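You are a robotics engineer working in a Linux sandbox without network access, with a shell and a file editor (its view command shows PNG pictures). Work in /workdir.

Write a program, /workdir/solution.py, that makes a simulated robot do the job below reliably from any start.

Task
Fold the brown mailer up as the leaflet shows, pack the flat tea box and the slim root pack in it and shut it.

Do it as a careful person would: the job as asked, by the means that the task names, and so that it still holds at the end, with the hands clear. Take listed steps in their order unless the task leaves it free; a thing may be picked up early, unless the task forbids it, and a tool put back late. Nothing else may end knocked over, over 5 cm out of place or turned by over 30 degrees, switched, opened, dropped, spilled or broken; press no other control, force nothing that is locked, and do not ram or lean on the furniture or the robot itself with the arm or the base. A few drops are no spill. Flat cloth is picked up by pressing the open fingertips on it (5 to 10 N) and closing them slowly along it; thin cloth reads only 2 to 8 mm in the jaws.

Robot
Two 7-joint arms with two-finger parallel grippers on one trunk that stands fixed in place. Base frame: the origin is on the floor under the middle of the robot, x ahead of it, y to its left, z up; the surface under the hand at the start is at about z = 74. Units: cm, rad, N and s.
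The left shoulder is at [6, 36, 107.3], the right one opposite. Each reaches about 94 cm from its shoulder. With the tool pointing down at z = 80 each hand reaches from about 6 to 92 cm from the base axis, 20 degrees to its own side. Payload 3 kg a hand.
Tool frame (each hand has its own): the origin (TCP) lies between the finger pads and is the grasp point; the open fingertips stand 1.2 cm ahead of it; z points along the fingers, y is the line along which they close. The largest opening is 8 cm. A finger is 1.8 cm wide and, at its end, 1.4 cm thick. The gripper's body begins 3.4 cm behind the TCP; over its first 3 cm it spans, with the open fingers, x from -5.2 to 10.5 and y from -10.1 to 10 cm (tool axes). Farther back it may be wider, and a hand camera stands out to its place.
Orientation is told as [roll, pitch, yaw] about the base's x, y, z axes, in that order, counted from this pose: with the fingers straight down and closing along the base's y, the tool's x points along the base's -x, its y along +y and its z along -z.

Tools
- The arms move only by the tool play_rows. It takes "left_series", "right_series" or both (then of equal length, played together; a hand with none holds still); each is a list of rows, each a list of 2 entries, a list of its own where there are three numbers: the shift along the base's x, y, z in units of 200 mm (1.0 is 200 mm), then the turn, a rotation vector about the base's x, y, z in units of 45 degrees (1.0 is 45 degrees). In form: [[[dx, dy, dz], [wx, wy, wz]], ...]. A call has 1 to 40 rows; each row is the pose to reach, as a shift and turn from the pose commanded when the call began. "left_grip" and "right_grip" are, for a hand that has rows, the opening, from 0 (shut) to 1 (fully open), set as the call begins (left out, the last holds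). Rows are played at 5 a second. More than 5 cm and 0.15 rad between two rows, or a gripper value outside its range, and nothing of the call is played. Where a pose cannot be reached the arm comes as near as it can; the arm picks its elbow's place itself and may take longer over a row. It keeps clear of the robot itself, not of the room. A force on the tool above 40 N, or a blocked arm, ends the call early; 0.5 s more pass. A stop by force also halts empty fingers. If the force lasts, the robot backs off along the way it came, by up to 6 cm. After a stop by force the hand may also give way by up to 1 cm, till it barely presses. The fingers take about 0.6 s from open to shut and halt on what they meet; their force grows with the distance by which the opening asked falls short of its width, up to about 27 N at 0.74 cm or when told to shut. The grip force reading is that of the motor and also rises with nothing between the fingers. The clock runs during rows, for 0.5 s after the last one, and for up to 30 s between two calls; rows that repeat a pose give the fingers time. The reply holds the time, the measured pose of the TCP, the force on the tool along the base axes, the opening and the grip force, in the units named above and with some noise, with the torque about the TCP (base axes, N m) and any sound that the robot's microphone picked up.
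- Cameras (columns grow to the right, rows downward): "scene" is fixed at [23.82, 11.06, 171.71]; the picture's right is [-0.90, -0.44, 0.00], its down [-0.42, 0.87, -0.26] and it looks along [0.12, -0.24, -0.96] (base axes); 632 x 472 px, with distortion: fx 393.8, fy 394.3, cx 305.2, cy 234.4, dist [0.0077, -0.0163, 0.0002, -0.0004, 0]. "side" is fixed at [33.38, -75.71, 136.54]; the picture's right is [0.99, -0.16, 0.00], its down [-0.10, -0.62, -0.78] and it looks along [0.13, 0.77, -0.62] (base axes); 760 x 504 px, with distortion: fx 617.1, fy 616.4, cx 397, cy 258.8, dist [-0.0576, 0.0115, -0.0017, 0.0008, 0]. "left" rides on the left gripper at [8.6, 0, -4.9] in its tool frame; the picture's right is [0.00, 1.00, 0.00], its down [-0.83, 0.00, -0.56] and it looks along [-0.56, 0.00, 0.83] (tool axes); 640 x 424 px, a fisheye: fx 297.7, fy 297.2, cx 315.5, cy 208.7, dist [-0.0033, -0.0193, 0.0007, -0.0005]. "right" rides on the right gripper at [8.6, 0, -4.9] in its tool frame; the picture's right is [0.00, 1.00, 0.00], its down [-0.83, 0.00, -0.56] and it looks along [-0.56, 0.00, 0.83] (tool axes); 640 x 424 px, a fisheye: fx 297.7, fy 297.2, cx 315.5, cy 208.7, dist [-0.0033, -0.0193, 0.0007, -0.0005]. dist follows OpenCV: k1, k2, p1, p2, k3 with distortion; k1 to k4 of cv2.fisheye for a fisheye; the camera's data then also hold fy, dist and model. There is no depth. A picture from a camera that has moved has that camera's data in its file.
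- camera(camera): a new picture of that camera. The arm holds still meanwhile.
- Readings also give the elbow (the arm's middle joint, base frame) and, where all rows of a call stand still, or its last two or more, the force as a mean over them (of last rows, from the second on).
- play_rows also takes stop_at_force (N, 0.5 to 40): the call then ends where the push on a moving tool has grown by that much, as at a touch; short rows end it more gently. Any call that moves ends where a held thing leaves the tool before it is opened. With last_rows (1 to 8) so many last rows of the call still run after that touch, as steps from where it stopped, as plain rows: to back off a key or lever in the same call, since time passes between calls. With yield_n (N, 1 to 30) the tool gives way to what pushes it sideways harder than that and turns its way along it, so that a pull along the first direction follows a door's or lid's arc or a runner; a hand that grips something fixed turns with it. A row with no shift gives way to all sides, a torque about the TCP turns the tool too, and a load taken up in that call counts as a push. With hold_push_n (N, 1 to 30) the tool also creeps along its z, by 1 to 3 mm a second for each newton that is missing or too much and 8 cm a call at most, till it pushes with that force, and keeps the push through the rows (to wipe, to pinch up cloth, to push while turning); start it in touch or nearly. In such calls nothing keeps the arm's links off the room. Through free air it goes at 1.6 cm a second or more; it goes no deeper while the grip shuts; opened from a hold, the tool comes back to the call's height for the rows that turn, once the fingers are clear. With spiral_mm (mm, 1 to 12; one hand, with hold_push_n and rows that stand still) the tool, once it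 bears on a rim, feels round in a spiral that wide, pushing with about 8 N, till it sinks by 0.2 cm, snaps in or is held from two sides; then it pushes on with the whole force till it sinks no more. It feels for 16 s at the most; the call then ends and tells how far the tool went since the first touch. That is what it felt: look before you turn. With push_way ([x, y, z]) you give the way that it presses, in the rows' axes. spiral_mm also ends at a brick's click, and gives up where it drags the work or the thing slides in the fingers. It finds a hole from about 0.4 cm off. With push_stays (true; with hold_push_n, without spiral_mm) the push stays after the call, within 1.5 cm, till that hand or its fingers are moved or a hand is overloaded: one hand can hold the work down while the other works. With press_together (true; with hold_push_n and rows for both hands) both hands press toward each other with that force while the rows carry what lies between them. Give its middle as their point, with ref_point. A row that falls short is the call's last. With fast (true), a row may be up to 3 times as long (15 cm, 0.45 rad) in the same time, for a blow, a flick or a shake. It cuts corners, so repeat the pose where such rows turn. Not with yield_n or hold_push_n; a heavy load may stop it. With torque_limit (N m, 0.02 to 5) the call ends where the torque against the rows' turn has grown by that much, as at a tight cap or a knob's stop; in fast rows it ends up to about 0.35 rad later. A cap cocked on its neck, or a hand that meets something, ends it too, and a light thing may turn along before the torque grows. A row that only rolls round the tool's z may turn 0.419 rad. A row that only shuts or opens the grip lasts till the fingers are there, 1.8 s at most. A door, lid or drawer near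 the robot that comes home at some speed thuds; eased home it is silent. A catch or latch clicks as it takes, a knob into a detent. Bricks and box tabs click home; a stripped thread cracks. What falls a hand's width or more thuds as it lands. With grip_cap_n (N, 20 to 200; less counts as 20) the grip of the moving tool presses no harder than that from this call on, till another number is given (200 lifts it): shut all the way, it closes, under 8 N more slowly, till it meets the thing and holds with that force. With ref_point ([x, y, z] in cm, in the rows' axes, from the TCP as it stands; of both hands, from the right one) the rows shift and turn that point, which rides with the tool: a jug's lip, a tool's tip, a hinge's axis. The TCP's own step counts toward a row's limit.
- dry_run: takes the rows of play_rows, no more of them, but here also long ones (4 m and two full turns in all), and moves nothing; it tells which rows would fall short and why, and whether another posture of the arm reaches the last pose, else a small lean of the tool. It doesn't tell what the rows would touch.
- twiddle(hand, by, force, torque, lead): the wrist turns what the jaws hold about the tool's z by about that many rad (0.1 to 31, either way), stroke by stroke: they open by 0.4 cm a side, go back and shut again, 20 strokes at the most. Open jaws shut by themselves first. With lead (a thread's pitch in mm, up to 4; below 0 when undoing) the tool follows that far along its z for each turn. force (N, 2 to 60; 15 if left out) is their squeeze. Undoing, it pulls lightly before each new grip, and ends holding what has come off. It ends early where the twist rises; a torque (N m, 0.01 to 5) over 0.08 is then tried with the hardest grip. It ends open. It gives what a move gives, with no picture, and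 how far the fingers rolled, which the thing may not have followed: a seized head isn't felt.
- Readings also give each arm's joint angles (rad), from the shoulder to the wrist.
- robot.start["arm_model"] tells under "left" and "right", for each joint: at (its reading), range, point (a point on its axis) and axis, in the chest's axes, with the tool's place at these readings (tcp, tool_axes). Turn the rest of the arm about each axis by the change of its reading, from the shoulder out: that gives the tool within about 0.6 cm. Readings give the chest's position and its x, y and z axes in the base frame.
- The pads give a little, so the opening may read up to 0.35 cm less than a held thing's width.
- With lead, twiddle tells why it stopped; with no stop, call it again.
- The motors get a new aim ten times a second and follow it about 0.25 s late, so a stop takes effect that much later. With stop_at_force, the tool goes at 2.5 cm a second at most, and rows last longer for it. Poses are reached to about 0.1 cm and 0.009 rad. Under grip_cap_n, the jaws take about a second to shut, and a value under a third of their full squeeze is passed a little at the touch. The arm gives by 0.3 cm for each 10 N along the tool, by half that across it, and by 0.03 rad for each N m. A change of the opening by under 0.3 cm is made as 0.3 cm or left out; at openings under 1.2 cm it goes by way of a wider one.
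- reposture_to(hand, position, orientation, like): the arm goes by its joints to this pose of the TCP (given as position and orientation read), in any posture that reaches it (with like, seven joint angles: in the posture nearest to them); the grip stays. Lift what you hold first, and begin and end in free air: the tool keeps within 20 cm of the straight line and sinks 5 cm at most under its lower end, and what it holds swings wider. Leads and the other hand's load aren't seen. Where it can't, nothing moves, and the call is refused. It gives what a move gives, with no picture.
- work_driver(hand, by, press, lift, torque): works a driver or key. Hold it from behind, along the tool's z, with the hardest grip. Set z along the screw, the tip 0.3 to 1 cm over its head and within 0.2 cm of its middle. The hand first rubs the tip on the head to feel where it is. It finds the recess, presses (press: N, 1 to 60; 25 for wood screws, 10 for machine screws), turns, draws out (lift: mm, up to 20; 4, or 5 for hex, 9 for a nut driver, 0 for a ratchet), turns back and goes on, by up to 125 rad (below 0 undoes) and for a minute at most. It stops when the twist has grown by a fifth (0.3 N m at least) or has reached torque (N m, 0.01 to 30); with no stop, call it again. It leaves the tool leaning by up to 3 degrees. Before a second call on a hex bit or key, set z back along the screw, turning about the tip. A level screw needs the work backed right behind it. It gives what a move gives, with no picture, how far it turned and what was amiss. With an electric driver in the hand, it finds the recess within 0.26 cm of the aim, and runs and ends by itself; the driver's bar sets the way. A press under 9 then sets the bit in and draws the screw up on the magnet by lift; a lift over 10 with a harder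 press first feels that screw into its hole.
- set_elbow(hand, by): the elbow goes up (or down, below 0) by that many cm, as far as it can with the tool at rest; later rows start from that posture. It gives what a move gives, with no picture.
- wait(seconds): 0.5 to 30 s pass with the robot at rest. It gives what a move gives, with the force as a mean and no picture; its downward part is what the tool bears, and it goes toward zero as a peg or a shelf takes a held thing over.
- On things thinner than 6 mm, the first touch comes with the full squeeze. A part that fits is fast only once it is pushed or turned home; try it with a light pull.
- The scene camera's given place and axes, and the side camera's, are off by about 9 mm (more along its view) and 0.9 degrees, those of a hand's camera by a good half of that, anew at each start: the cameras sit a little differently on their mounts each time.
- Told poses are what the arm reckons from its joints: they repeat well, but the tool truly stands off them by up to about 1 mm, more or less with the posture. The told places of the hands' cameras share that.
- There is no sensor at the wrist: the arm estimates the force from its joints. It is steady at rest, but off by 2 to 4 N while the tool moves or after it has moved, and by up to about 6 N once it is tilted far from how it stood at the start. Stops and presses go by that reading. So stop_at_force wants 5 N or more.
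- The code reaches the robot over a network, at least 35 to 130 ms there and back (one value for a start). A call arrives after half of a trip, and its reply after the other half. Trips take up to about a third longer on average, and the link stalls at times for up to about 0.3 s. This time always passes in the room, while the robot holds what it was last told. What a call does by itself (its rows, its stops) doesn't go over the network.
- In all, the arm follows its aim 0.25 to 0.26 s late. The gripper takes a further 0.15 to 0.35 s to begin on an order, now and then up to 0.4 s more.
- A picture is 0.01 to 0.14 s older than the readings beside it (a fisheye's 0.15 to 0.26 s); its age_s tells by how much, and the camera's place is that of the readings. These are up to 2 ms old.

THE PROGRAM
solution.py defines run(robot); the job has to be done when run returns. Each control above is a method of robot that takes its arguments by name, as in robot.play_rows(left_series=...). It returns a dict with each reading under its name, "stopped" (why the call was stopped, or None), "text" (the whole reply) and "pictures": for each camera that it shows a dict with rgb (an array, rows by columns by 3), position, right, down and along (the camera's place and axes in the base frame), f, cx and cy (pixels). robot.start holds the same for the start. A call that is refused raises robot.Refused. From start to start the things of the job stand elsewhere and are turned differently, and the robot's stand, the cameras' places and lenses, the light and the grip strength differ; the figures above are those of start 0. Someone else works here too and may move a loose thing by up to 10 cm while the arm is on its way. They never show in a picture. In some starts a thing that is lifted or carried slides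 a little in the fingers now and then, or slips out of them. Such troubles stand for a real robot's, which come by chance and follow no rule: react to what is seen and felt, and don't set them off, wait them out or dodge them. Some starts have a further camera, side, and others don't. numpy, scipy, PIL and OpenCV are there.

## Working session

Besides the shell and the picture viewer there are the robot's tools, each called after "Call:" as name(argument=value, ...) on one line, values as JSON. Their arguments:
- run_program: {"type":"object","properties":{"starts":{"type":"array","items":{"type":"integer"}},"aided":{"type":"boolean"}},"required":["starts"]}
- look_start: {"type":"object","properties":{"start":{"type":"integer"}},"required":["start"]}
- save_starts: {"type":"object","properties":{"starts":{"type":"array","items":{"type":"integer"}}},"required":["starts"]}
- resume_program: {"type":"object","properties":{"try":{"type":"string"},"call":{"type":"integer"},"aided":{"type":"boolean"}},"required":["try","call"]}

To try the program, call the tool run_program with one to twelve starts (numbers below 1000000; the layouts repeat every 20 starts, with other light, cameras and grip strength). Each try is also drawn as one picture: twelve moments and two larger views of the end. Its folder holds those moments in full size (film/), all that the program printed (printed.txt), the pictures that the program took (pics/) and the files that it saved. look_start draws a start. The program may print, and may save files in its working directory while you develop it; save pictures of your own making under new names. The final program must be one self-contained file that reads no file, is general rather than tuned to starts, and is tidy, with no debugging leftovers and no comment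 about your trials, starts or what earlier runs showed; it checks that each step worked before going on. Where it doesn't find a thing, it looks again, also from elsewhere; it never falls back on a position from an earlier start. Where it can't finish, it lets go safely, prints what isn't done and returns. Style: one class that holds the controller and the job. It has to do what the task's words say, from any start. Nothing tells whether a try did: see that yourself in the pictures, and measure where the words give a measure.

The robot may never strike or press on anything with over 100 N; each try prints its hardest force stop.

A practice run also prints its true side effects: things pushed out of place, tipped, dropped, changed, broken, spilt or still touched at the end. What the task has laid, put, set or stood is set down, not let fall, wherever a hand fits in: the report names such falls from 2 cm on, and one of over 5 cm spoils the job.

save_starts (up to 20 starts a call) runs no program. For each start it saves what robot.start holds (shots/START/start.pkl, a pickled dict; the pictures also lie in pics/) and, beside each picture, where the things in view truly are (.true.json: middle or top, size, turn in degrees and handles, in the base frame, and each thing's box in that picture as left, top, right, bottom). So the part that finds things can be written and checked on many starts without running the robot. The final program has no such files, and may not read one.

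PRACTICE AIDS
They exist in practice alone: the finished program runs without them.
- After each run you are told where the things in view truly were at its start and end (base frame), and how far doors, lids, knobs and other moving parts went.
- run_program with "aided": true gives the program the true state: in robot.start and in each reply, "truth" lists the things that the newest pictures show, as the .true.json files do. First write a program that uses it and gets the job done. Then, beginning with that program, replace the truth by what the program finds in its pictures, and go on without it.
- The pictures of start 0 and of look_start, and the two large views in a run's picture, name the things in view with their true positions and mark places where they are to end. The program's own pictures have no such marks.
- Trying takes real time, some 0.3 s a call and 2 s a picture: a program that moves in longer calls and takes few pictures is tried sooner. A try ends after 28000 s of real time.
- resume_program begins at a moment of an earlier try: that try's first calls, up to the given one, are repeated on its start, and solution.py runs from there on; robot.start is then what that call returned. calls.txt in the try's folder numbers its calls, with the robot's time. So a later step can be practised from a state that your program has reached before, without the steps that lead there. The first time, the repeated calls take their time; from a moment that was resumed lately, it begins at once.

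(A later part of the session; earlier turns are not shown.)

```bash
cd /workdir && cat src/a_head.py src/b_motion.py
```

```text
"""Folds a die-cut mailer with two arms, packs two flat things in it and shuts it.

Lengths are in cm and angles in degrees; poses are 4x4 matrices. The mailer's own frame lies on
the table under the middle of its floor: x to the right wall, y to the lid, z up.
"""
import re
from contextlib import suppress
from functools import partial

import cv2
import numpy as np
from scipy.spatial.transform import Rotation

SIDES = {"left": -1, "right": 1}
OTHER = {"left": "right", "right": "left"}
HEIGHT = 74.0
TIP = 1.22
CELL = 0.25
GRID = np.dstack(np.meshgrid(np.arange(10, 90, CELL), np.arange(-60, 60, CELL), HEIGHT))
GOODS = {"tea box": (10.0, 5.0), "root pack": (12.0, 4.6)}
THICK = 1.7
PLACE = {"x": 3, "y": 3, "yaw": 8}
DOWN = np.diag([-1.0, 1, -1, 1])
ELBOW_OUT = [-1.84, 1.16, 1.92, 2.5, -1.05, 1.44, -0.7]
CARD_TINT = np.array([0.35, -0.15], np.float32)  # log(R/G), log(B/G) of the card against the table


def shift(x=0.0, y=0.0, z=0.0):
    pose = np.eye(4)
    pose[:3, 3] = x, y, z
    return pose


def turn(x=0.0, y=0.0, z=0.0):
    """The turn by this rotation vector."""
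    pose = np.eye(4)
    pose[:3, :3] = cv2.Rodrigues(np.radians([x, y, z]))[0]
    return pose


def apply(pose, points):
    return np.asarray(points) @ pose[:3, :3].T + pose[:3, 3]


def unit(angle):
    return np.array([np.cos(np.radians(angle)), np.sin(np.radians(angle))])


def wrap(angle, period=360):
    return (angle + period / 2) % period - period / 2


def mirrored(*half):
    return list(half) + [(-x, y) for x, y in half[::-1]]


def die_cut():
    """Each panel's parent, its crease on the parent and its outline (along, away from the crease)."""
    ear = [(-0.3, 0), (-0.3, 4.0), (-0.7, 4.3), (-4.0, 4.3), (-5.45, 1.9), (-5.45, 0)]
    wing = [(-0.1, 0), (-0.5, 1.3), (-1.8, 3.0), (-4.0, 4.8), (-6.5, 4.8), (-8.35, 0)]
    panels = {
        "floor": (None, shift(z=0.15), mirrored((7.84, -4.66), (7.84, 4.66))),
        "front": ("floor", shift(y=-4.66) @ np.diag([1.0, -1, 1, 1]),
                  mirrored((7.48, 0), (7.48, 5.68), (1.05, 5.68), (0.55, 4.8))),
        "back": ("floor", shift(y=4.66), mirrored((7.48, 0), (7.48, 5.68))),
        "lid": ("back", shift(y=5.68), mirrored((6.7, 0), (6.7, 8.97))),
        "tuck": ("lid", shift(y=8.97), mirrored((6.3, 0), (6.3, 3.0), (5.7, 4.3), (4.4, 5.0))),
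    }
    for side, sign in SIDES.items():
        for name, parent, x, outline in (
                ("front ear", "front", 7.48, ear), ("back ear", "back", 7.48, ear), ("wing", "lid", 6.7, wing),
                ("outer", "floor", 7.84, mirrored((4.8, 0), (4.8, 5.69)))):
            panels[f"{side} {name}"] = parent, np.diag([sign, 1.0, 1, 1]) @ shift(x) @ turn(z=-90), outline
        panels[f"{side} top"] = f"{side} outer", shift(y=5.69), mirrored((4.4, 0), (4.4, 0.69))
        panels[f"{side} inner"] = f"{side} top", shift(y=0.69), mirrored((4.4, 0), (4.1, 5.58))
    return panels


PANELS = die_cut()


class MailerPacker:
    def __init__(self, robot):
        self.robot = robot
        self.reading = robot.start
        self.aim = {hand: self.pose(hand) for hand in SIDES}
        self.clicked = False
        self.table_tint = {}
        self.rim = {name: self.cut_up(outline) for name, (_, _, outline) in PANELS.items()}
        mounts = [(camera, i) for camera in ("scene", *SIDES) for i in range(6)]
        self.state = dict.fromkeys([*PANELS, *mounts], 0.0) | {"x": 45.0, "y": 0.0, "yaw": -90.0}
        self.near, self.far = "right", "left"
        self.bench = None
        self.room = None

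    # ---------------------------------------------------------------- moving

    def pose(self, hand):
        vector = Rotation.from_euler("xyz", self.reading[f"{hand}_orientation"]).as_rotvec(degrees=True)
        return shift(*self.reading[f"{hand}_position"]) @ turn(*vector) @ DOWN

    def width(self, hand):
        return self.reading[f"{hand}_width"]

    @property
    def box(self):
        return self.frames()[None]

    @box.setter
    def box(self, pose):
        self.state.update(x=pose[0, 3], y=pose[1, 3], yaw=np.degrees(np.arctan2(pose[1, 0], pose[0, 0])))

    def at(self, hand, point, camera, ahead=0.0, lean=0.0, nod=0.0, tool=(0, 0, 0), frame=None):
        """The pose that puts a point of the tool on a point of the mailer, mirrored for the left hand.

        The hand's camera stands out toward the bearing `camera` (0 is outward, 90 toward the lid);
        the hand then leans toward its camera by `nod`, outward by `lean` and to the front by `ahead`.
        """
        sign = SIDES[hand]
        local = shift(*point) @ turn(x=ahead) @ turn(y=lean) @ turn(z=camera + 180) @ DOWN
        local = local @ turn(y=-nod) @ shift(*-np.array(tool))
        return (self.box if frame is None else frame) @ np.diag([sign, 1, 1, 1]) @ local @ np.diag([1, sign, 1, 1])

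    @staticmethod
    def split(hand, pose):
        """A pose as place, lean and yaw, the yaw within the one turn that the wrist has."""
        axis = np.cross([0, 0, -1], pose[:3, 2])
        size = np.linalg.norm(axis)
        lean = axis / max(size, 1e-9) * np.degrees(np.arctan2(size, -pose[2, 2]))
        upright = turn(*-lean) @ pose @ DOWN
        middle = np.degrees(np.arctan2(pose[1, 3] + 36 * SIDES[hand], pose[0, 3] - 6)) + 45 * SIDES[hand]
        yaw = middle + wrap(np.degrees(np.arctan2(upright[1, 0], upright[0, 0])) - middle)
        return np.array([*pose[:3, 3], *lean[:2], yaw])

    def rows(self, paths, step):
        """Cuts the hands' paths into rows of equal count, none longer than a step."""
        rows = {hand: [self.aim[hand]] for hand in paths}
        for index in range(max(map(len, paths.values()))):
            legs, count = {}, 1
            for hand, path in paths.items():
                start = self.split(hand, rows[hand][-1])
                change = self.split(hand, path[min(index, len(path) - 1)]) - start
                legs[hand] = start, change
                count = max(count, np.linalg.norm(change[:3]) / step, (np.hypot(*change[3:5]) + abs(change[5])) / 8.3)
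            for hand, (start, change) in legs.items():
                for row in np.linspace(start, start + change, int(np.ceil(count - 1e-6)) + 1)[1:]:
                    rows[hand].append(shift(*row[:3]) @ turn(*row[3:5]) @ turn(z=row[5]) @ DOWN)
        return {hand: path[1:] for hand, path in rows.items()}

    def series(self, hand, rows):
        start = self.aim[hand]
        return [[((row[:3, 3] - start[:3, 3]) / 20).tolist(),
                 (Rotation.from_matrix(row[:3, :3] @ start[:3, :3].T).as_rotvec(degrees=True) / 45).tolist()]
                for row in rows]

    def move(self, paths, grips=None, step=3.0, rest=0.0, **options):
        """Moves the hands through their poses and rests there; False if a touch that was asked for ended it."""
        paths = {hand: path + path[-1:] * round(5 * rest) for hand, path in self.rows(paths, step).items()}
        options.update({f"{hand}_grip": min(opening, 8) / 8 for hand, opening in (grips or {}).items()})
        while any(paths.values()):
            rows = self.rows(paths, max(step, 1))
            self.reading = self.robot.play_rows(
                **{f"{hand}_series": self.series(hand, path[:40]) for hand, path in rows.items()}, **options)
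            text, stopped = self.reading["text"], self.reading["stopped"]
            self.clicked |= "click" in text
            last = re.search(r"row (\d+)", text) if stopped else None
            played = int(last[1]) if last else 40
            self.aim.update({hand: path[:played][-1] for hand, path in rows.items()})
            short = any(np.linalg.norm((self.pose(hand) - self.aim[hand])[:3, 3]) > 1.6 for hand in rows)
            if stopped or short or "hold_push_n" in options:
                self.aim.update({hand: self.pose(hand) for hand in rows})
            if stopped and "stop_at_force" in options:
                return False
            if (stopped or short) and "left the tool" not in text:
                raise RuntimeError("an arm was held up")
            paths = {hand: path[played:] for hand, path in rows.items()}
        return True

    def go(self, hand, *path, grip=None, **options):
        return self.move({hand: path or [self.aim[hand]]}, None if grip is None else {hand: grip}, **options)

    def rise(self, hand, by, **options):
        return self.go(hand, shift(z=by) @ self.aim[hand], **options)

    def back_off(self, hand, by, **options):
        return self.go(hand, self.aim[hand] @ shift(z=-by), **options)

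    def settle(self, hand, *path, **options):
        """Moves a free hand and takes its aim anew from where it comes to rest."""
        self.go(hand, *path, rest=0.6, **options)
        self.aim[hand] = self.pose(hand)

    @staticmethod
    def above(pose):
        return shift(z=max(2, HEIGHT + 17 - pose[2, 3])) @ pose

    def approach(self, hand, *path, **options):
        """Brings a free hand down to these poses from above."""
        self.settle(hand, self.above(path[0]), *path, **options)

    def park(self, *hands):
        """Takes free hands to their own sides, open, the cameras looking in."""
        homes = {hand: shift(47, -40 * SIDES[hand], HEIGHT + 27) @ turn(z=80 * SIDES[hand]) @ DOWN for hand in hands}
        away = [hand for hand in hands if np.abs(self.aim[hand] - homes[hand]).max() > 0.5]
        if away:
            with suppress(RuntimeError):
                self.move({hand: [self.above(self.aim[hand]), homes[hand]] for hand in away}, step=4)
        for hand in hands:
            if np.abs(np.subtract(self.reading[f"{hand}_joint angles"], ELBOW_OUT)).max() > 0.15:
                self.reading = self.robot.reposture_to(hand=hand, position=homes[hand][:3, 3].tolist(),
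                                                       orientation=[0, 0, 1.4 * SIDES[hand]], like=ELBOW_OUT)
                self.aim[hand] = self.pose(hand)
        self.move({hand: [homes[hand]] for hand in hands}, dict.fromkeys(hands, 8), rest=0.6)
        self.aim.update({hand: self.pose(hand) for hand in hands})

    def pinch(self, hand):
        """Shuts the fingers and checks that they hold one layer of card."""
        self.go(hand, grip=0, rest=1.0)
        self.check_pinch(hand)

    def check_pinch(self, *hands):
        if not all(0.12 < self.width(hand) < 0.75 for hand in hands):
            raise RuntimeError("the card is not between the fingers")

    def let_go(self, hand, opening=2.4, by=7):
        self.go(hand, grip=opening, rest=0.8)
        self.back_off(hand, by)

    def press_down(self, hand, pose):
        """Sets the shut fingers on the card from just above and leaves them pressing on it."""
        self.go(hand, shift(z=11) @ pose, shift(z=0.6) @ pose, grip=0)
        if self.rise(hand, -1.8, step=0.3, stop_at_force=10):
            raise RuntimeError("there is nothing to hold down")
        self.rise(hand, -0.65, step=0.15)
        self.note(f"press {self.aim[hand][2, 3] - pose[2, 3]:.2f}")
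```

```bash
cd /workdir && cat src/c_vision.py
```

```text
    # ---------------------------------------------------------------- seeing

    def look(self, camera):
        return self.digest(camera, self.robot.camera(camera=camera)["pictures"][camera])

    def digest(self, camera, picture):
        """Adds to a picture its camera's pose and maps of where it shows card and bare table."""
        pose = shift(*picture["position"])
        pose[:3, :3] = np.array([picture["right"], picture["down"], picture["along"]]).T
        log = np.log(cv2.GaussianBlur(np.asarray(picture["rgb"], np.float32), (0, 0), 0.9) + 8)
        tint = log[..., ::2] - log[..., 1:2]
        if camera not in self.table_tint:
            counts = np.histogram2d(*tint.reshape(-1, 2).T, bins=200, range=[(-1, 1)] * 2)[0]
            counts = cv2.GaussianBlur(counts, (0, 0), 2)
            pairs = counts * np.roll(counts, np.rint(-100 * CARD_TINT).astype(int), (0, 1))
            self.table_tint[camera] = np.float32(np.unravel_index(pairs.argmax(), pairs.shape)) / 100 - 0.995
        tint -= self.table_tint[camera]
        tone = tint @ CARD_TINT / (CARD_TINT @ CARD_TINT)
        foreign = (np.linalg.norm(tint - tone[..., None] * CARD_TINT, axis=2) > 0.11) | (tone > 1.6)
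        return {**picture, "camera": camera, "pose": pose, "orange": tint[..., 0] - tint[..., 1],
                "card": np.where(foreign, 0, np.clip(tone, 0, 1)).astype(np.float32),
                "table": (np.linalg.norm(tint, axis=2) < 0.1).astype(np.float32)}

    def eye(self, view, state=None):
        """The true pose of a picture's camera: the told one, corrected for how it sits on its mount."""
        mount = [(state or self.state)[view["camera"], i] for i in range(6)]
        return view["pose"] @ shift(*mount[:3]) @ turn(*mount[3:])

    def project(self, view, points, state=None):
        x, y, z = np.moveaxis(apply(np.linalg.inv(self.eye(view, state)), points), -1, 0)
        k = view.get("dist", [0] * 5)
        if view.get("model") == "fisheye":
            radius = np.hypot(x, y) + 1e-9
            angle = np.minimum(np.arctan2(radius, z), 1.5)
            gain = angle * np.polyval([*k[3::-1], 1], angle ** 2) / radius
            u, v = x * gain, y * gain
        else:
            x, y = x / z, y / z
            r2 = x * x + y * y
            gain = np.polyval([k[4], k[1], k[0], 1], r2)
            u = x * gain + 2 * k[2] * x * y + k[3] * (r2 + 2 * x * x)
            v = y * gain + 2 * k[3] * x * y + k[2] * (r2 + 2 * y * y)
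        return np.stack([view["f"] * u + view["cx"], view.get("fy", view["f"]) * v + view["cy"]], -1)

    @staticmethod
    def sample(image, pixels):
        return cv2.remap(image, np.float32(pixels), None, cv2.INTER_LINEAR)

    def frames(self, state=None):
        """The pose of each panel."""
        state = state or self.state
        frames = {None: shift(state["x"], state["y"], HEIGHT) @ turn(z=state["yaw"])}
        for name, (parent, crease, _) in PANELS.items():
            frames[name] = frames[parent] @ crease @ turn(x=state[name])
        return frames

    def rims(self, state=None):
        """For each panel, short pieces of its outline: [piece, face, end, xyz]."""
        frames = self.frames(state)
        return [apply(frames[name], rim) for name, rim in self.rim.items()]

    @staticmethod
    def cut_up(outline):
        corners = np.array(outline, float)
        points = np.concatenate([np.linspace(a, b, int(np.linalg.norm(b - a) / 0.6) + 1, endpoint=False)
                                 for a, b in zip(corners, np.roll(corners, -1, 0))])
        pieces = np.zeros((len(points), 2, 2, 3))
        pieces[..., :2] = np.stack([points, np.roll(points, -1, 0)], 1)[:, None]
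        pieces[..., 2] = [[-0.15], [0.15]]
        return pieces

    def silhouette(self, view, state=None):
        mask = np.zeros(view["card"].shape, np.float32)
        for rim in self.rims(state):
            for face in self.project(view, rim[:, :, 0], state).swapaxes(0, 1):
                cv2.fillPoly(mask, [np.rint(face * 8).astype(np.int32, order="C")], 1, shift=3)
        return mask

    def match(self, view, reach):
        """Pairs the model's outline with the nearest borders between card and table in a picture."""
        pixels = self.project(view, np.concatenate(self.rims()))
        along = pixels[:, 0, 1] - pixels[:, 0, 0]
        normal = along[:, ::-1] * [1, -1] / (np.linalg.norm(along, axis=1, keepdims=True) + 1e-9)
        piece, normal = np.tile(np.arange(len(normal)), 2), np.concatenate([normal, -normal])
        face = np.einsum("pfc,pc->pf", pixels.mean(2)[piece], normal).argmax(1)
        middle = pixels.mean(2)[piece, face]
        free = self.sample(self.silhouette(view), middle[:, None] + normal[:, None] * [[2], [4], [6]]).max(1) < 0.3
        piece, face, middle, normal = piece[free], face[free], middle[free], normal[free]
        steps = np.arange(-reach - 3, reach + 5)
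        lines = middle[:, None] + normal[:, None] * steps[:, None]
        card, table = self.sample(view["card"], lines), self.sample(view["table"], lines)
        here, after = card[:, 3:-4], card[:, 4:-3]
        border = (here >= 0.5) & (after < 0.5) & (card[:, 1:-6] > 0.6) & (table[:, 7:] > 0.5)
        offsets = np.where(border, steps[3:-4] + (here - 0.5) / np.maximum(here - after, 1e-6), np.inf)
        offset = offsets[np.arange(len(offsets)), np.abs(offsets).argmin(1)]
        found = np.isfinite(offset)
        return piece[found], face[found], normal[found], ((middle * normal).sum(1) + offset)[found]

    def fit(self, views, doubts, reaches=(14, 9, 5, 3, 3)):
        """Fits the doubted entries of the state to the pictures."""
        names, spread = list(doubts), np.array(list(doubts.values()), float)
        prior = np.array([self.state[name] for name in names])

        def errors(state):
            points = np.concatenate(self.rims(state)).mean(2)
            return np.concatenate([(self.project(view, points[piece, face], state) * normal).sum(1) - target
                                   for view, (piece, face, normal, target) in zip(views, matches)])

        for reach in reaches:
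            matches = [self.match(view, reach) for view in views]
            values, error = np.array([self.state[name] for name in names]), errors(self.state)
            slope = np.stack([errors({**self.state, name: value + 0.01}) - error
                              for name, value in zip(names, values)], 1) / 0.01
            step = np.zeros(len(names))
            for _ in range(5):
                weighted = slope.T / (1 + ((error + slope @ step) / (reach / 3)) ** 2) ** 2 / 4
                step = -np.linalg.solve(weighted @ slope + np.diag(spread ** -2),
                                        weighted @ error + (values - prior) / spread ** 2)
            self.state.update(zip(names, values + step))

    def ground(self, view, layer, height=0.0):
        """A layer of a picture as a map of the table."""
        return self.sample(view[layer], self.project(view, GRID + [0, 0, height]))

    def search(self, view):
        """Puts the mailer's model where it covers the most card and the least table."""
        evidence = np.float32(self.ground(view, "card") > 0.6) - self.ground(view, "table")
        evidence = cv2.resize(evidence, None, fx=0.5, fy=0.5, interpolation=cv2.INTER_AREA)
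        evidence = cv2.copyMakeBorder(evidence, 70, 70, 70, 70, cv2.BORDER_CONSTANT)
        eye, best = self.eye(view)[:3, 3], []
        for yaw in self.state["yaw"] + np.arange(-180, 180, 4):
            shadow = np.zeros((141, 141), np.float32)
            for rim in self.rims({**self.state, "yaw": yaw}):
                rays = rim[:, 0, 0] - eye
                spots = (eye + rays * (HEIGHT - eye[2]) / rays[:, 2:])[:, :2] - [self.state["x"], self.state["y"]]
                cv2.fillPoly(shadow, [np.rint(spots / (2 * CELL) + 70).astype(np.int32, order="C")], 1)
            _, score, _, (column, row) = cv2.minMaxLoc(cv2.matchTemplate(evidence, shadow, cv2.TM_CCORR))
            best.append((score - shadow.sum() / 4, *GRID[2 * row, 2 * column, :2], yaw))
        self.state.update(zip(("x", "y", "yaw"), max(best)[1:]))

    def find_edge(self, bare):
        """The frame of the table's near edge on a map of bare table: x along it, y onto the table."""
        bare = cv2.morphologyEx(np.uint8(bare), cv2.MORPH_OPEN, np.ones((5, 5), np.uint8))
        rows = np.flatnonzero(bare.any(1))
        points = GRID[rows, bare[rows].argmax(1), :2] - [CELL / 2, 0]
        lines = [np.polyfit(points[[a, b], 1], points[[a, b], 0], 1)
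                 for a in range(0, len(points), 12) for b in range(a + 60, len(points), 12)]
        near = max((np.abs(np.polyval(line, points[:, 1]) - points[:, 0]) < 0.4 for line in lines), key=np.sum)
        slope, x = np.polyfit(points[near, 1], points[near, 0], 1)
        return shift(x, 0, HEIGHT) @ turn(z=-90 - np.degrees(np.arctan(slope)))

    def cover(self, views):
        """How much card and how much bare table the pictures show under the mailer's model."""
        return np.sum([[(self.silhouette(view) * (view[layer] > 0.6)).sum() for layer in ("card", "table")]
                       for view in views], 0)

    def in_sight(self, views):
        card, table = self.cover(views)
        return card > 500 + 12 * table

    def measure(self, views, folds):
        """Measures the mailer's place and shape, whether or not it has been moved or has got these folds."""
        doubts = PLACE | dict.fromkeys(["front", "back", "lid", "tuck", *folds], 10)
        before, fits = self.state, []
        for lost_in in (None, *views):
            for guess in (before | folds, before.copy()):
                self.state = guess
                if lost_in:
                    self.search(lost_in)
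                self.fit(views, doubts)
                fits.append((self.cover(views) @ [1, -1], self.state))
            self.state = max(fits, key=lambda fit: fit[0])[1]
            if self.in_sight(views):
                self.note(f"measured {len(fits)} {np.divide(*self.cover(views)[::-1]):.3f} " + " ".join(f"{self.state[fold]:.0f}" for fold in list(doubts)[3:]))
                return
        self.state = before
        raise RuntimeError("the mailer is not to be seen")

    def look_around(self):
        """Pictures of the table, each from somewhere else."""
        self.park(*SIDES)
        yield from map(self.look, ("scene", *SIDES))
        for hand, sign in SIDES.items():
            for y, yaw in ((56, 80), (24, 80), (30, -30)):
                self.settle(hand, shift(50, -y * sign, HEIGHT + 30) @ turn(z=yaw * sign) @ DOWN, step=4)
                view = self.look(hand)
                self.park(hand)
                yield view

    def overview(self, folds=None):
        """With both hands out of the way, measures the mailer and the room round it."""
        self.park(*SIDES)
        views = [self.look(camera) for camera in ("scene", *SIDES)]
        self.measure(views, folds or {})
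        self.map_room(views)

    def map_room(self, views):
        """Maps how far each spot on the table is from anything other than the mailer."""
        for view in views:
            view["clear"] = np.maximum(view["table"], cv2.dilate(self.silhouette(view), np.ones((9, 9))))
        clear = np.max([self.ground(view, "clear") for view in views], 0) > 0.5
        clear |= apply(np.linalg.inv(self.bench), GRID)[..., 1] < 1
        clear = cv2.morphologyEx(np.uint8(clear), cv2.MORPH_CLOSE, np.ones((5, 5)))
        self.room = CELL * (cv2.distanceTransform(clear, cv2.DIST_L2, 3) - cv2.distanceTransform(1 - clear, cv2.DIST_L2, 3))

    def clearest(self, way, sideways, inward):
        """Shifts a way of the mailer along and onto the table, within these bounds, to keep clear of things."""
        points = np.concatenate(self.rims())[::2, 0, 0]
        points = apply(np.linalg.inv(self.box), points[points[:, 2] < HEIGHT + 2.5])

        def cost(offset):
            spots = np.array([apply(box, points) for box in way(shift(*offset))])
            room = self.sample(self.room, (spots - GRID[0, 0])[..., :2] / CELL)
            return (np.maximum(0, 2.5 - room) ** 2).sum(1).max() + 0.02 * offset @ offset

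        return way(shift(*min((self.bench[:3, :2] @ [x, y] for x in range(-sideways, sideways + 1) for y in inward), key=cost)))

    def find_good(self, view, name):
        """The pose of a thing's top, if the picture has a free-lying patch of its size and colours.

        Both things are orange; the root pack is told by the white label across its middle.
        """
        view["clear"] = np.maximum(view["table"], cv2.dilate(self.silhouette(view), np.ones((5, 5))))
        covered = 1 - np.maximum(*(self.ground(view, "clear", height) for height in (0, THICK)))
        covered[apply(np.linalg.inv(self.bench), GRID)[..., 1] < 0.5] = 0.25
        orange = self.ground(view, "orange", THICK)
        cells = np.dstack(np.meshgrid(*[np.arange(-32, 33) * CELL] * 2))
        found = []
        for yaw in range(0, 180, 3):
            offsets = np.abs(cells @ turn(z=yaw)[:2, :2])
            outside = (offsets - np.array(GOODS[name]) / 2).max(2)
            body, ring = np.clip(0.8 - outside / CELL, 0, 1), np.clip(2 - np.abs(outside - 0.7) / CELL, 0, 1)
            middle, flanks = (cv2.filter2D(orange, -1, part / part.sum())
                              for part in (body * (np.abs(offsets[..., 0] - x) < 1) for x in (0, 3)))
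            scores = cv2.filter2D(covered, -1, body / body.sum() - ring / ring.sum())
            scores *= (flanks > 0.25) & ((middle < 0.56 * flanks) == (name == "root pack"))
            found.append((scores.max(), yaw, *GRID.reshape(-1, 3)[scores.argmax(), :2]))
        score, yaw, x, y = max(found)
        self.note(f"{name} {score:.2f} {x} {y} {yaw}")
        return shift(x, y, HEIGHT + THICK) @ turn(z=yaw) if score > 0.74 else None

    def patch(self, view, pose, size):
        """The picture as it lies on a rectangle in this pose's xy plane, at ten pixels to the cm."""
        cells = np.dstack(np.meshgrid(*[np.arange(-5 * side, 5 * side) / 10 for side in size], 0))
        return cv2.GaussianBlur(self.sample(np.asarray(view["rgb"]), self.project(view, apply(pose, cells))), (0, 0), 1.5)

    def track(self, view, face, pose):
        """How far from this pose a known face lies, if it lies near it."""
        patch = self.patch(view, pose, np.array(face.shape[1::-1]) / 10 + 6)
        _, score, _, spot = cv2.minMaxLoc(cv2.matchTemplate(patch, face, cv2.TM_CCOEFF_NORMED))
        self.note(f"track {score:.2f} {np.array(spot) / 10 - 3}")
        return np.array(spot) / 10 - 3 if score > 0.5 else None
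```

```bash
cd /workdir && cat src/d_job.py
```

```text
    # ---------------------------------------------------------------- the flat blank

    def survey(self):
        """Finds the blank, sets the cameras right on it and finds the table's edge."""
        for view in self.look_around():
            self.search(view)
            self.fit([view], PLACE)
            if self.in_sight([view]):
                break
        else:
            raise RuntimeError("the mailer is not to be seen")
        views = [self.look(camera) for camera in ("scene", *SIDES)]
        middle = shift(*apply(self.box, [0, 4, 0])) @ turn(z=-90)
        for hand in SIDES:
            for point, camera, lean in (((2, -2, 13), 25, 0), ((3, 0, 25), -10, -15), ((12, -3, 25), -90, 0)):
                self.settle(hand, self.at(hand, point, camera, lean=lean, frame=middle))
                views.append(self.look(hand))
            self.park(hand)
        self.fit(views, PLACE | {(camera, i): 0.8 for camera in ("scene", *SIDES) for i in range(6)}, (20, 14, 9, 5, 3, 3))
        self.bench = self.find_edge(np.max([self.ground(view, "table") for view in views[3:]], 0) > 0.5)
        self.map_room(views)

    def stage(self, sideways, depth, yaw=0):
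        """A free place for the mailer in easy reach, no deeper on the table than this."""
        depth = np.clip(45 - self.bench[0, 3], 8.5, depth)
        place = self.bench @ shift(sideways, depth) @ turn(z=yaw)
        return self.clearest(lambda offset: [offset @ place], 16, (0, -1, -2) if depth > 11 else [0])[0]

    def way(self, goal):
        """Places for the mailer from here to the goal, by way of a spot with room to turn it."""
        start = self.box
        change = np.linalg.inv(start) @ goal
        yaws = np.linspace(0, np.degrees(np.arctan2(change[1, 0], change[0, 0])), 10)
        turning = [shift(*(goal - start)[:3, 3] / 2) @ start @ turn(z=yaw) for yaw in yaws]
        return self.clearest(lambda offset: [*np.linspace(start, offset @ turning[0], 4), *offset @ turning[1:-1],
                                             *np.linspace(offset @ turning[-1], goal, 4)], 16, (-2, 0, 2, 4))

    def notch(self, hand, box, play):
        """Where the shut fingers stand on the table in the notch between a back ear and a wing."""
        level = self.at(hand, (0, 0, 0), -90, frame=self.bench)
        box = box @ np.diag([SIDES[hand], 1, 1, 1])
        normals, offsets = np.array([[0.517, 0.856], [0.774, -0.633]]), np.array([13.5, -0.18])
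        reach = np.abs(normals @ box[:3, :2].T @ level[:3, :2]) @ [0.9, 1.4]
        level[:3, 3] = apply(box, [*np.linalg.solve(normals, offsets + reach + play), TIP + 0.06])
        return level

    def slide(self, goal):
        """Cages the blank between the fingers of both hands and slides it to a new place."""
        entry = {hand: self.notch(hand, self.box, 0.7) for hand in SIDES}
        self.move({hand: [shift(z=up) @ entry[hand] for up in (12, 1.2)] for hand in SIDES}, dict.fromkeys(SIDES, 0))
        self.move({hand: [entry[hand]] for hand in SIDES}, step=0.3, rest=0.2)
        way = self.way(goal)
        self.move({hand: [self.notch(hand, box, 0.25) for box in way] for hand in SIDES}, step=0.8)
        self.move({hand: [shift(z=24) @ self.aim[hand]] for hand in SIDES})
        self.box = goal

    def bring_to_edge(self):
        """Slides the blank till the rim of its front wall stands out over the table's edge."""
        for _ in range(4):
            place = np.linalg.inv(self.bench) @ self.box
            if np.abs(apply(place, [[-5, 0, 0], [5, 0, 0]])[:, 1] - 8.5).max() < 0.85:
                return
            self.slide(self.stage(place[0, 3], 8.5))
            self.overview()
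        raise RuntimeError("the blank does not come to the table's edge")

    def fold_front(self):
        """Holds the floor down and wedges the overhanging front wall up and well past upright."""
        self.bring_to_edge()
        self.near, self.far = ("right", "left") if apply(self.box, [0, -18, 0])[1] < 0 else ("left", "right")
        hand = self.far

        def finger(place, ahead):
            return self.at(hand, (-4.6, place[0] - 4.66, place[1]), 90, ahead, tool=(0.9, 0, TIP))

        def wedge(angle, ahead, under=1.8, gap=0.0):
            return finger((5.68 + gap) * unit(180 - angle) + under * unit(ahead - 90), ahead)

        def arc(angle):
            return finger(4.3 * unit(180 - angle) + [0, 0.15], np.interp(angle, [60, 120], [31, 35]))

        upright = self.at(hand, (-3, -13, 11), 60, 20)
        self.settle(hand, upright, shift(z=6) @ wedge(0, 22, gap=0.5), grip=0)
        self.press_down(self.near, self.at(self.near, (-0.5, 1.4, 1.8), -90, -34))
        for ahead in (28, 25, 22, 20):
            trial = self.series(hand, [wedge(0, ahead, -1, 0.7), wedge(0, ahead, gap=0.7)])
            if not self.robot.dry_run(**{f"{hand}_series": trial}).get(f"{hand} hand would fall short"):
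                break
        self.go(hand, wedge(0, ahead, -2, 0.4))
        self.go(hand, wedge(0, ahead, gap=0.4), wedge(0, ahead), step=0.6)
        self.go(hand, *[wedge(angle, np.interp(angle, [20, 60], [ahead, 31])) for angle in range(4, 57, 4)])
        self.note("wedged", hand)
        self.go(hand, *[arc(angle) for angle in range(64, 143, 6)], rest=4)
        self.note(f"front {ahead}", hand)
        self.go(hand, *[arc(angle) for angle in range(130, 59, -10)], shift(z=4) @ arc(60), upright)
        self.back_off(self.near, 10)
        self.park(self.near)

    def wall_grip(self, hand, angle, lean=20, height=3.9, frame=None):
        """The pinch on the front wall by which the mailer is held."""
        y, z = height * unit(180 - angle)
        return self.at(hand, (4.5, y - 4.66, z + 0.15), 0, 90 - angle, lean, frame=frame)

    def take_hold(self, hand, grip, opening=2.6):
        self.approach(hand, grip @ shift(z=-6), grip=opening)
        self.go(hand, grip, step=1.5)
        self.pinch(hand)

    def chain(self, frame, tilt, lift, front, back, lid, tuck):
        """The pinches on front wall and tuck for a tilted and lifted floor and these folds."""
        root = np.array([-4.66, 0.15 + lift])
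        headings = np.cumsum([tilt, back, lid, tuck])
        end = root + unit(headings) @ [9.32, 5.68, 8.97, 3]
        return {self.far: self.at(self.far, (2.5, *root + 3 * unit(180 - front + tilt)), 0, 90 - front + tilt, frame=frame),
                self.near: self.at(self.near, (1.5, *end), 0, headings[-1] - 90, frame=frame)}

    def bend(self, frame, hands, shapes, rest=0.4):
        poses = [self.chain(frame, *shape) for a, b in zip(shapes, shapes[1:])
                 for shape in np.linspace(a, b, int(np.abs(np.subtract(a, b)).max() / 6) + 2)[1:]]
        self.move({hand: [pose[hand] for pose in poses] for hand in hands}, rest=rest)
        self.check_pinch(*hands)

    def fold_back(self):
        """Creases tuck and lid in the air, then holds the floor down and drives the back wall up by them."""
        sign = SIDES[self.near]
        across = self.stage(-8 * sign, 16, -83 * sign)
        standing = (0, 0, self.state["front"], 0, 0, 0)
        self.take_hold(self.far, self.chain(self.box, *standing)[self.far], 4)
        self.bend(self.box, [self.far], [standing, (0, 14, 75, 0, 0, 0)], 0)
        self.go(self.far, self.chain(across, 5, 14, 70, 0, 0, 0)[self.far], self.chain(across, 18, 16, 53, 0, 0, 0)[self.far])
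        self.box = across
        offered = (15.5, 16, 50.5, 0, 0, 0)
        grip = self.chain(across, *offered)[self.near]
        self.settle(self.near, grip @ shift(z=-7))
        self.note("offer", "scene", self.near)
        self.go(self.near, grip, step=1.5)
        self.pinch(self.near)
        creased, laid = (35, 8, 88, -7, -95, 128), (0, 0.1, 78, 10, -16, 92)
        self.bend(across, SIDES, [offered, (25, 16, 50, 0, 0, -18), (33, 16, 58, -5, -20, -3), (40, 16, 70, -7, -50, 30),
                                  (40, 13, 80, -7, -85, 90), creased], 4)
        self.note("creased", "scene")
        self.bend(across, SIDES, [creased, (10, 3, 75, 0, -30, 100), laid])
        self.let_go(self.far, 3, 6)
        self.press_down(self.far, self.at(self.far, (0, -1.3, 1.8), -90, 22))
        driven, tucked = (0, 0, 70, 143, -113, 45), (0, 0, 70, 90, -125, 105)
        self.bend(across, [self.near], [laid, (0, 0, 70, 20, -32, 85), (0, 0, 70, 50, -65, 80), (0, 0, 70, 90, -90, 65),
                                      (0, 0, 70, 120, -105, 55), driven], 4)
        self.note("driven", "scene")
        self.bend(across, [self.near], [driven, tucked], 3)
        self.bend(across, [self.near], [tucked, (0, 0, 70, 80, -70, 70)])
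        self.let_go(self.near, 4, 8)
        self.rise(self.far, 10)

    def turn_square(self):
        """Takes the mailer by its front wall and turns it, lid away, to where both hands can work."""
        way = self.way(self.stage(0, 17))
        self.take_hold(self.far, self.wall_grip(self.far, 85), 3)
        self.go(self.far, *[self.wall_grip(self.far, 88, frame=box) for box in way], step=1, rest=0.4)
        self.check_pinch(self.far)
        self.box = way[-1]
        self.state["front"] = 88
        self.measure([self.look("scene"), self.look(self.near)], {})

    # ---------------------------------------------------------------- the side walls

    def fold_ear(self, hand, end):
        """Sweeps the front (-1) or back (1) ear round to well past square with the shut fingers."""
        def finger(angle, out=0.0, wide=0.0):
            radius = np.interp(angle, [0, 45, 90, 140], [3.2, 2.7, 2.8, 3.3])
            x, y = radius * unit(-angle) + (0.15 + 1.4 * abs(unit(angle)[0])) * unit(90 - angle)
            place = 7.48 + x + out, end * (y + wide + (4.71 if end < 0 else 5.06)), np.interp(angle, [0, 45], [2, 2.7])
            ahead = np.interp(angle, [0, 30, 60, 100], [10, 22, 20, 3]) if end > 0 else 0
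            lean = np.interp(angle, [35, 60, 90, 120], [28, 22, 12, 5]) if end > 0 else 7
            return self.at(hand, place, 0, ahead, lean, tool=(-0.9, 0, TIP))

        self.go(hand, shift(z=9) @ finger(0, 3, 1.6), grip=0)
        self.go(hand, finger(0, 3, 1.6), finger(0, 0, 1.6), *map(finger, (0, 15, 30, 45, *range(60, 151, 10))), step=2, rest=3)
        self.note("ear", hand)
        self.go(hand, *map(finger, (120, 105, 90, 70)), finger(70, 3), rest=0.4)
        self.note("rest", hand)
        self.state[f"{hand} {'front' if end < 0 else 'back'} ear"] = 82

    def scoop(self, hand, x, z, lean, opening, frame=None):
        """The pose with the tip of the outer finger at this place beside the side wall."""
        return self.at(hand, (x, 0, z), -90, lean=lean, tool=(0, -opening / 2, TIP), frame=frame)

    def crease_wall(self, hand, pivot):
        """Tips the mailer so that the side wall's end leaves the table, pinches it and swings the wall up."""
        holder, box = OTHER[hand], self.box
        hold = np.linalg.inv(box) @ self.aim[holder]
        hinge = shift(-SIDES[hand] * pivot)

        def scoop(x, z, lean=50):
            return self.scoop(hand, x, z, lean, 5, np.eye(4))

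        def pinched(*folds):
            x, z = unit(np.cumsum(folds)) @ [5.69, 0.69, 3.9]
            return self.at(hand, (7.84 + x, 0, 0.15 + z), -90, lean=90 - sum(folds), frame=np.eye(4))

        def both(stages, grip=None, sink=0.0, **options):
            frames = [box @ hinge @ turn(y=-SIDES[hand] * tip * 440 / (20 + pivot)) @ np.linalg.inv(hinge) for _, tip in stages]
            self.move({hand: [frame @ pose for frame, (pose, _) in zip(frames, stages)],
                       holder: [frame @ shift(z=-sink) @ hold for frame in frames]}, grip and {hand: grip}, **options)

        self.go(hand, shift(z=8) @ self.aim[hand], box @ scoop(23, 9, 38), grip=5)
        both([(scoop(23, 5, 42), 0.5), (scoop(22, -1.5), 1)])
        self.note("tipped", hand)
        both([(scoop(18.3, -1.3), 1), (scoop(16.9, 0.9), 0.9), (scoop(16.2, 2.5), 0.75)], step=1, rest=0.2)
        both([(pinched(5, 22, 13), 0.75)], 0.001, step=0.5, rest=0.8)
        self.check_pinch(hand, holder)
        both([(pinched(12, 28, 15), 0)], step=1, rest=0.2)
        self.note("hem", hand)
        both([(pinched(*folds), 0) for folds in ((22, 24, 12), (35, 18, 10), (50, 12, 8), (70, 5, 5), (91, -3, 0))],
             sink=0.3, step=0.7, rest=4)
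        self.note("up", hand)
        both([(pinched(70, 5, 3), 0), (pinched(50, 10, 5), 0)], rest=0.2)
        self.let_go(hand, 4, 4.5)
        self.note("rest", hand, "scene")

    def stand_back_wall(self, hand):
        """Draws the sagging back wall upright by its ear; the other hand then bears on both long walls."""
        holder = OTHER[hand]

        def finger(*place):
            return self.at(hand, place, 0, lean=5, tool=(0, 0, TIP))

        def span(y, z, ahead):
            return self.at(holder, (5.8, y, z), 0, ahead, 33, tool=(0.9, 0, TIP))

        self.go(hand, finger(13, 2, 14), finger(7.8, 4.2, 12), finger(7.8, 4.2, 6.3), grip=0)
        self.go(hand, finger(7.8, 4.2, 5.6), finger(7.4, 2.8, 5.5), finger(7.4, 1.7, 5.4), finger(7.4, 2.25, 5.5), step=0.3)
        self.note("drag", hand, "scene")
        self.go(holder, self.wall_grip(holder, 83))
        self.let_go(holder, 2, 4)
        self.settle(holder, span(-0.8, 7, 5), grip=8)
        self.go(holder, span(-0.8, 5.8, 5), span(0, 5.8, 5), span(0, 5.15, 1.2), step=0.2)
        self.go(holder, rest=0.4, hold_push_n=16, push_way=[0, 0, -1], push_stays=True)
        self.go(hand, finger(7.4, 2.4, 7), finger(7.4, 2.6, 12))
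        self.note("span", hand, "scene")

    def roll_wall(self, hand):
        """Rolls the side wall over the ears with the open fingers and comes down astride it."""
        self.settle(hand, self.scoop(hand, 23, 12, 25, 4), self.scoop(hand, 24, 3.2, 30, 4), grip=4)
        self.go(hand, *[self.scoop(hand, *place, 4) for place in
                        ((19, 3.2, 33), (14, 4.2, 38), (11.5, 4.6, 38), (9.5, 4.6, 38), (8.25, 3.8, 38))], step=1, rest=0.2)
        self.note("over", hand)
        self.clicked = False
        self.go(hand, self.scoop(hand, 8.1, 3.2, 16, 4), self.scoop(hand, 8.1, 2.2, 6, 4), step=0.5, rest=0.2)
        self.note("down", hand)

    def latch_wall(self, hand):
        """Bears on the rolled wall with the palm and draws its two layers together till the tab is home."""
        for opening, z in ((2.2, 2), (1.5, 2), (1.1, 2), (1.1, 1.3), (1.1, 1), (1.1, 0.7), (1.1, 1.6), (0.6, 1.6), (0.6, 1), (0.6, 0.6)):
            self.go(hand, self.scoop(hand, 8, z, 0, max(opening, 1)), grip=opening, step=0.3, rest=0.6)
            self.note(f"{opening} {z} {self.width(hand)} {self.pose(hand)[2, 3]}", hand)
            if self.clicked and z < 1.2:
                break
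        self.let_go(hand, 4, 8)

    def lock_side(self, hand):
        """Folds a side's ears in and its wall over them, while the other hand holds the mailer."""
        holder, first = OTHER[hand], hand == self.near
        if first:
            self.turn_square()
        else:
            self.take_hold(holder, self.wall_grip(holder, 89, 35, 4.7), 2.2)
        if self.state[f"{hand} outer"] < 25:
            for end in (-1, 1):
                self.fold_ear(hand, end)
            self.crease_wall(hand, 20 if first else 8)
        if first:
            self.stand_back_wall(hand)
        self.roll_wall(hand)
        self.latch_wall(hand)
        self.let_go(holder, 8 if first else 2.2)
        self.park(hand)
        if not self.clicked:
            raise RuntimeError("the tab did not click home")

    # ---------------------------------------------------------------- packing and shutting

    def locate(self, name):
        for view in self.look_around():
            if (place := self.find_good(view, name)) is not None:
                return place
        raise RuntimeError(f"the {name} is not to be seen")

    def pick_up(self, name):
        """Grips a thing across its middle; gives the hand and its nod."""
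        place = self.locate(name)
        hand = "left" if place[1, 3] > self.state["y"] else "right"
        self.settle(hand, shift(z=10) @ self.grasp(hand, place)[0])
        view = self.look(hand)
        if (place := self.find_good(view, name)) is None:
            raise RuntimeError(f"the {name} has been moved")
        grasp, nod = self.grasp(hand, place)
        self.settle(hand, shift(z=2.2) @ grasp, step=1.5)
        offset = self.track(self.look(hand), self.patch(view, place, np.subtract(GOODS[name], 1)), place)
        if offset is None or np.abs(offset).max() > 0.8:
            raise RuntimeError(f"the {name} has been moved")
        self.go(hand, grasp, step=0.5)
        self.go(hand, grip=0, rest=1.6, grip_cap_n=20)
        if not self.holds(hand, name):
            raise RuntimeError(f"the {name} is not between the fingers")
        return hand, nod

    def holds(self, hand, name):
        return abs(self.width(hand) - GOODS[name][1]) < 0.6

    def pack(self, name, level):
        """Lays a thing into the mailer, on this many others."""
        hand, nod = self.pick_up(name)
        grasp = self.aim[hand]
        top = turn(y=nod) @ shift(z=2.05 - THICK)
        face = self.patch(self.look(hand), self.pose(hand) @ top, np.subtract(GOODS[name], 1))
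        goal = self.at(hand, (0, 0.1, 3.9 + 0.25 * level), 0, nod=nod)
        self.go(hand, shift(z=8) @ grasp, shift(z=6) @ goal, rest=0.4)
        offset = self.track(self.look(hand), face, self.pose(hand) @ top)
        if offset is None or not self.holds(hand, name):
            self.go(hand, shift(z=8) @ grasp, shift(z=3) @ grasp)
            self.go(hand, grasp, step=0.5, stop_at_force=8)
            raise RuntimeError(f"the {name} has slipped")
        goal = goal @ top @ shift(-offset[0]) @ np.linalg.inv(top)
        self.go(hand, shift(z=5) @ goal, goal, step=0.5, rest=0.2)
        self.note(f"low {self.width(hand)}", hand)
        self.go(hand, grip=self.width(hand) + 0.6, rest=1, grip_cap_n=200)
        self.rise(hand, 8, step=1)

    def grasp(self, hand, place):
        """The grasp across a thing, and its nod: close to the shoulder the hand has to lean away from it."""
        reach = place[:3, 3] - [6, -36 * SIDES[hand], place[2, 3]]
        yaw = np.degrees(np.arctan2(place[1, 0], place[0, 0]))
        level = shift(*place[:2, 3], HEIGHT + 2.05) @ turn(z=85 * SIDES[hand] + wrap(yaw - 85 * SIDES[hand], 180))
        distance = np.linalg.norm(reach)
        roll, nod, _ = np.cross([0, 0, 1], reach / distance) @ level[:3, :3] * np.clip(4 * (33 - distance), 0, 22)
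        return level @ turn(np.clip(roll, -7, 7), nod) @ DOWN, -nod

    def fold_wing(self, hand):
        """Pinches a wing, rolls it up while bowing the lid down, and pushes it well past square."""
        def lid(slope):
            return self.box @ shift(0, 4.7, 5.83) @ turn(x=slope)

        def pinched(angle, slope, nod=0, offset=(0, 0)):
            x, z = 3.7 * unit(angle) + offset
            return self.at(hand, (6.7 + x, 5.2, z), -90, lean=90 - angle, nod=nod, frame=lid(slope))

        def pushed(angle, lean, opening=4, slope=-39, nod=20):
            x, z = 3 * unit(angle) + 0.15 * unit(angle - 90)
            return self.at(hand, (6.7 + x, 5, z), -90, lean=lean, nod=nod, tool=(0.9, -opening / 2, TIP), frame=lid(slope))

        self.take_hold(OTHER[hand], self.wall_grip(OTHER[hand], 89, 35, 4.7), 2.2)
        self.settle(hand, pinched(55, 6, 0, (7, 8)), grip=5)
        self.go(hand, pinched(50, 6, 0, (6, -1.8)), pinched(45, 6, 0, (0.5, -1.8)), step=2)
        self.go(hand, pinched(45, 3), grip=0, rest=1)
        self.check_pinch(hand)
        self.go(hand, pinched(60, 0, 5), pinched(80, 0, 10), pinched(95, -10, 15), pinched(105, -25, 20),
                pinched(108, -38, 20), step=1, rest=0.2)
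        self.go(hand, pushed(108, -18, 2), grip=2, rest=0.6)
        self.go(hand, pushed(110, 0), grip=4, rest=0.4)
        self.go(hand, pushed(120, 15), pushed(135, 20), pushed(148, 20), step=0.3, rest=4)
        self.note("wing", hand)
        self.go(hand, pushed(130, 20), pushed(130, 20, 4, -20, 10), pushed(120, 20, 4, 0, 0), pushed(100, 20, 4, 12, 0),
                pushed(70, 20, 4, 10, 0), step=1, rest=0.2)
        self.back_off(hand, 6)
        self.note("rest", hand)
        self.let_go(OTHER[hand], 2.2)
        self.park(hand)

    def shut(self):
        """Holds the mailer down by a side wall, swings the lid over and steers its tuck flap in."""
        def rim(z):
            return self.at(self.far, (7.8, -0.8, z), 0, lean=52, tool=(0.9, 0, TIP))

        self.approach(self.far, rim(7), grip=4)
        self.go(self.far, rim(5.45), step=0.3, rest=0.2)
        if self.state["lid"] < 0:
            self.raise_lid(self.near)
        self.tuck_in(self.near)
        self.rise(self.far, 2)
        self.park(self.near)

    def raise_lid(self, hand):
        def lifter(slope, out=0.0):
            by_end = slope < 60
            y, z = (9.15 + out) * unit(slope) if by_end else 7 * unit(slope) + 0.15 * unit(slope - 90)
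            ahead = np.interp(slope, [70, 115], [-25, 0])
            return self.at(hand, (3, 4.7 + y, 5.83 + z), -90, ahead, tool=(0.9, 0, TIP - 2 * by_end))

        self.go(hand, lifter(5, 2.5) @ shift(z=-10), lifter(5, 2.5), grip=0)
        self.go(hand, *map(lifter, (*range(5, 111, 15), 120, 128, 135)), step=1, rest=4)
        self.note("flip", hand, "scene")
        self.go(hand, lifter(120), lifter(105), lifter(105) @ shift(z=-6), step=1)
        self.note("rest", hand, "scene")

    def tuck_in(self, hand):
        """With one finger on the lid and one on its flap, curls the flap in and lowers the lid."""
        def straddle(slope, tuck, on_lid, on_tuck):
            corner = np.array([4.68, 5.83]) + 8.97 * unit(180 - slope)
            rear = corner + on_lid * unit(-slope) + 0.15 * unit(90 - slope)
            front = corner + on_tuck * unit(180 - slope + tuck) + 0.15 * unit(90 - slope + tuck)
            ahead = np.degrees(np.arctan2(*(rear - front)[::-1]))
            pose = self.at(hand, (2.5, *(rear + front) / 2), 0, ahead, 10, tool=(0.9, 0, TIP))
            return pose, np.linalg.norm(rear - front)

        pose, opening = straddle(66, 72, 2.3, 3)
        self.settle(hand, pose @ shift(z=-4), grip=opening + 1)
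        self.go(hand, pose, step=1, rest=0.2)
        for stage in ((56, 80, 2.4, 3), (50, 95, 2.6, 2.9), (46, 106, 2.8, 2.8), (42, 115, 3.1, 2.7),
                      (33, 117, 3.6, 2.6), (24, 112, 3.9, 2.3), (15, 104, 3.9, 1.3), (7, 96, 4.2, 0.2),
                      (-1.5, 88, 4.2, -0.7)):
            pose, opening = straddle(*stage)
            self.go(hand, pose, grip=opening, step=0.4, rest=0.4)
            self.note(f"{stage[0]}", hand, "scene")
        self.rise(hand, 1, step=0.3)
```

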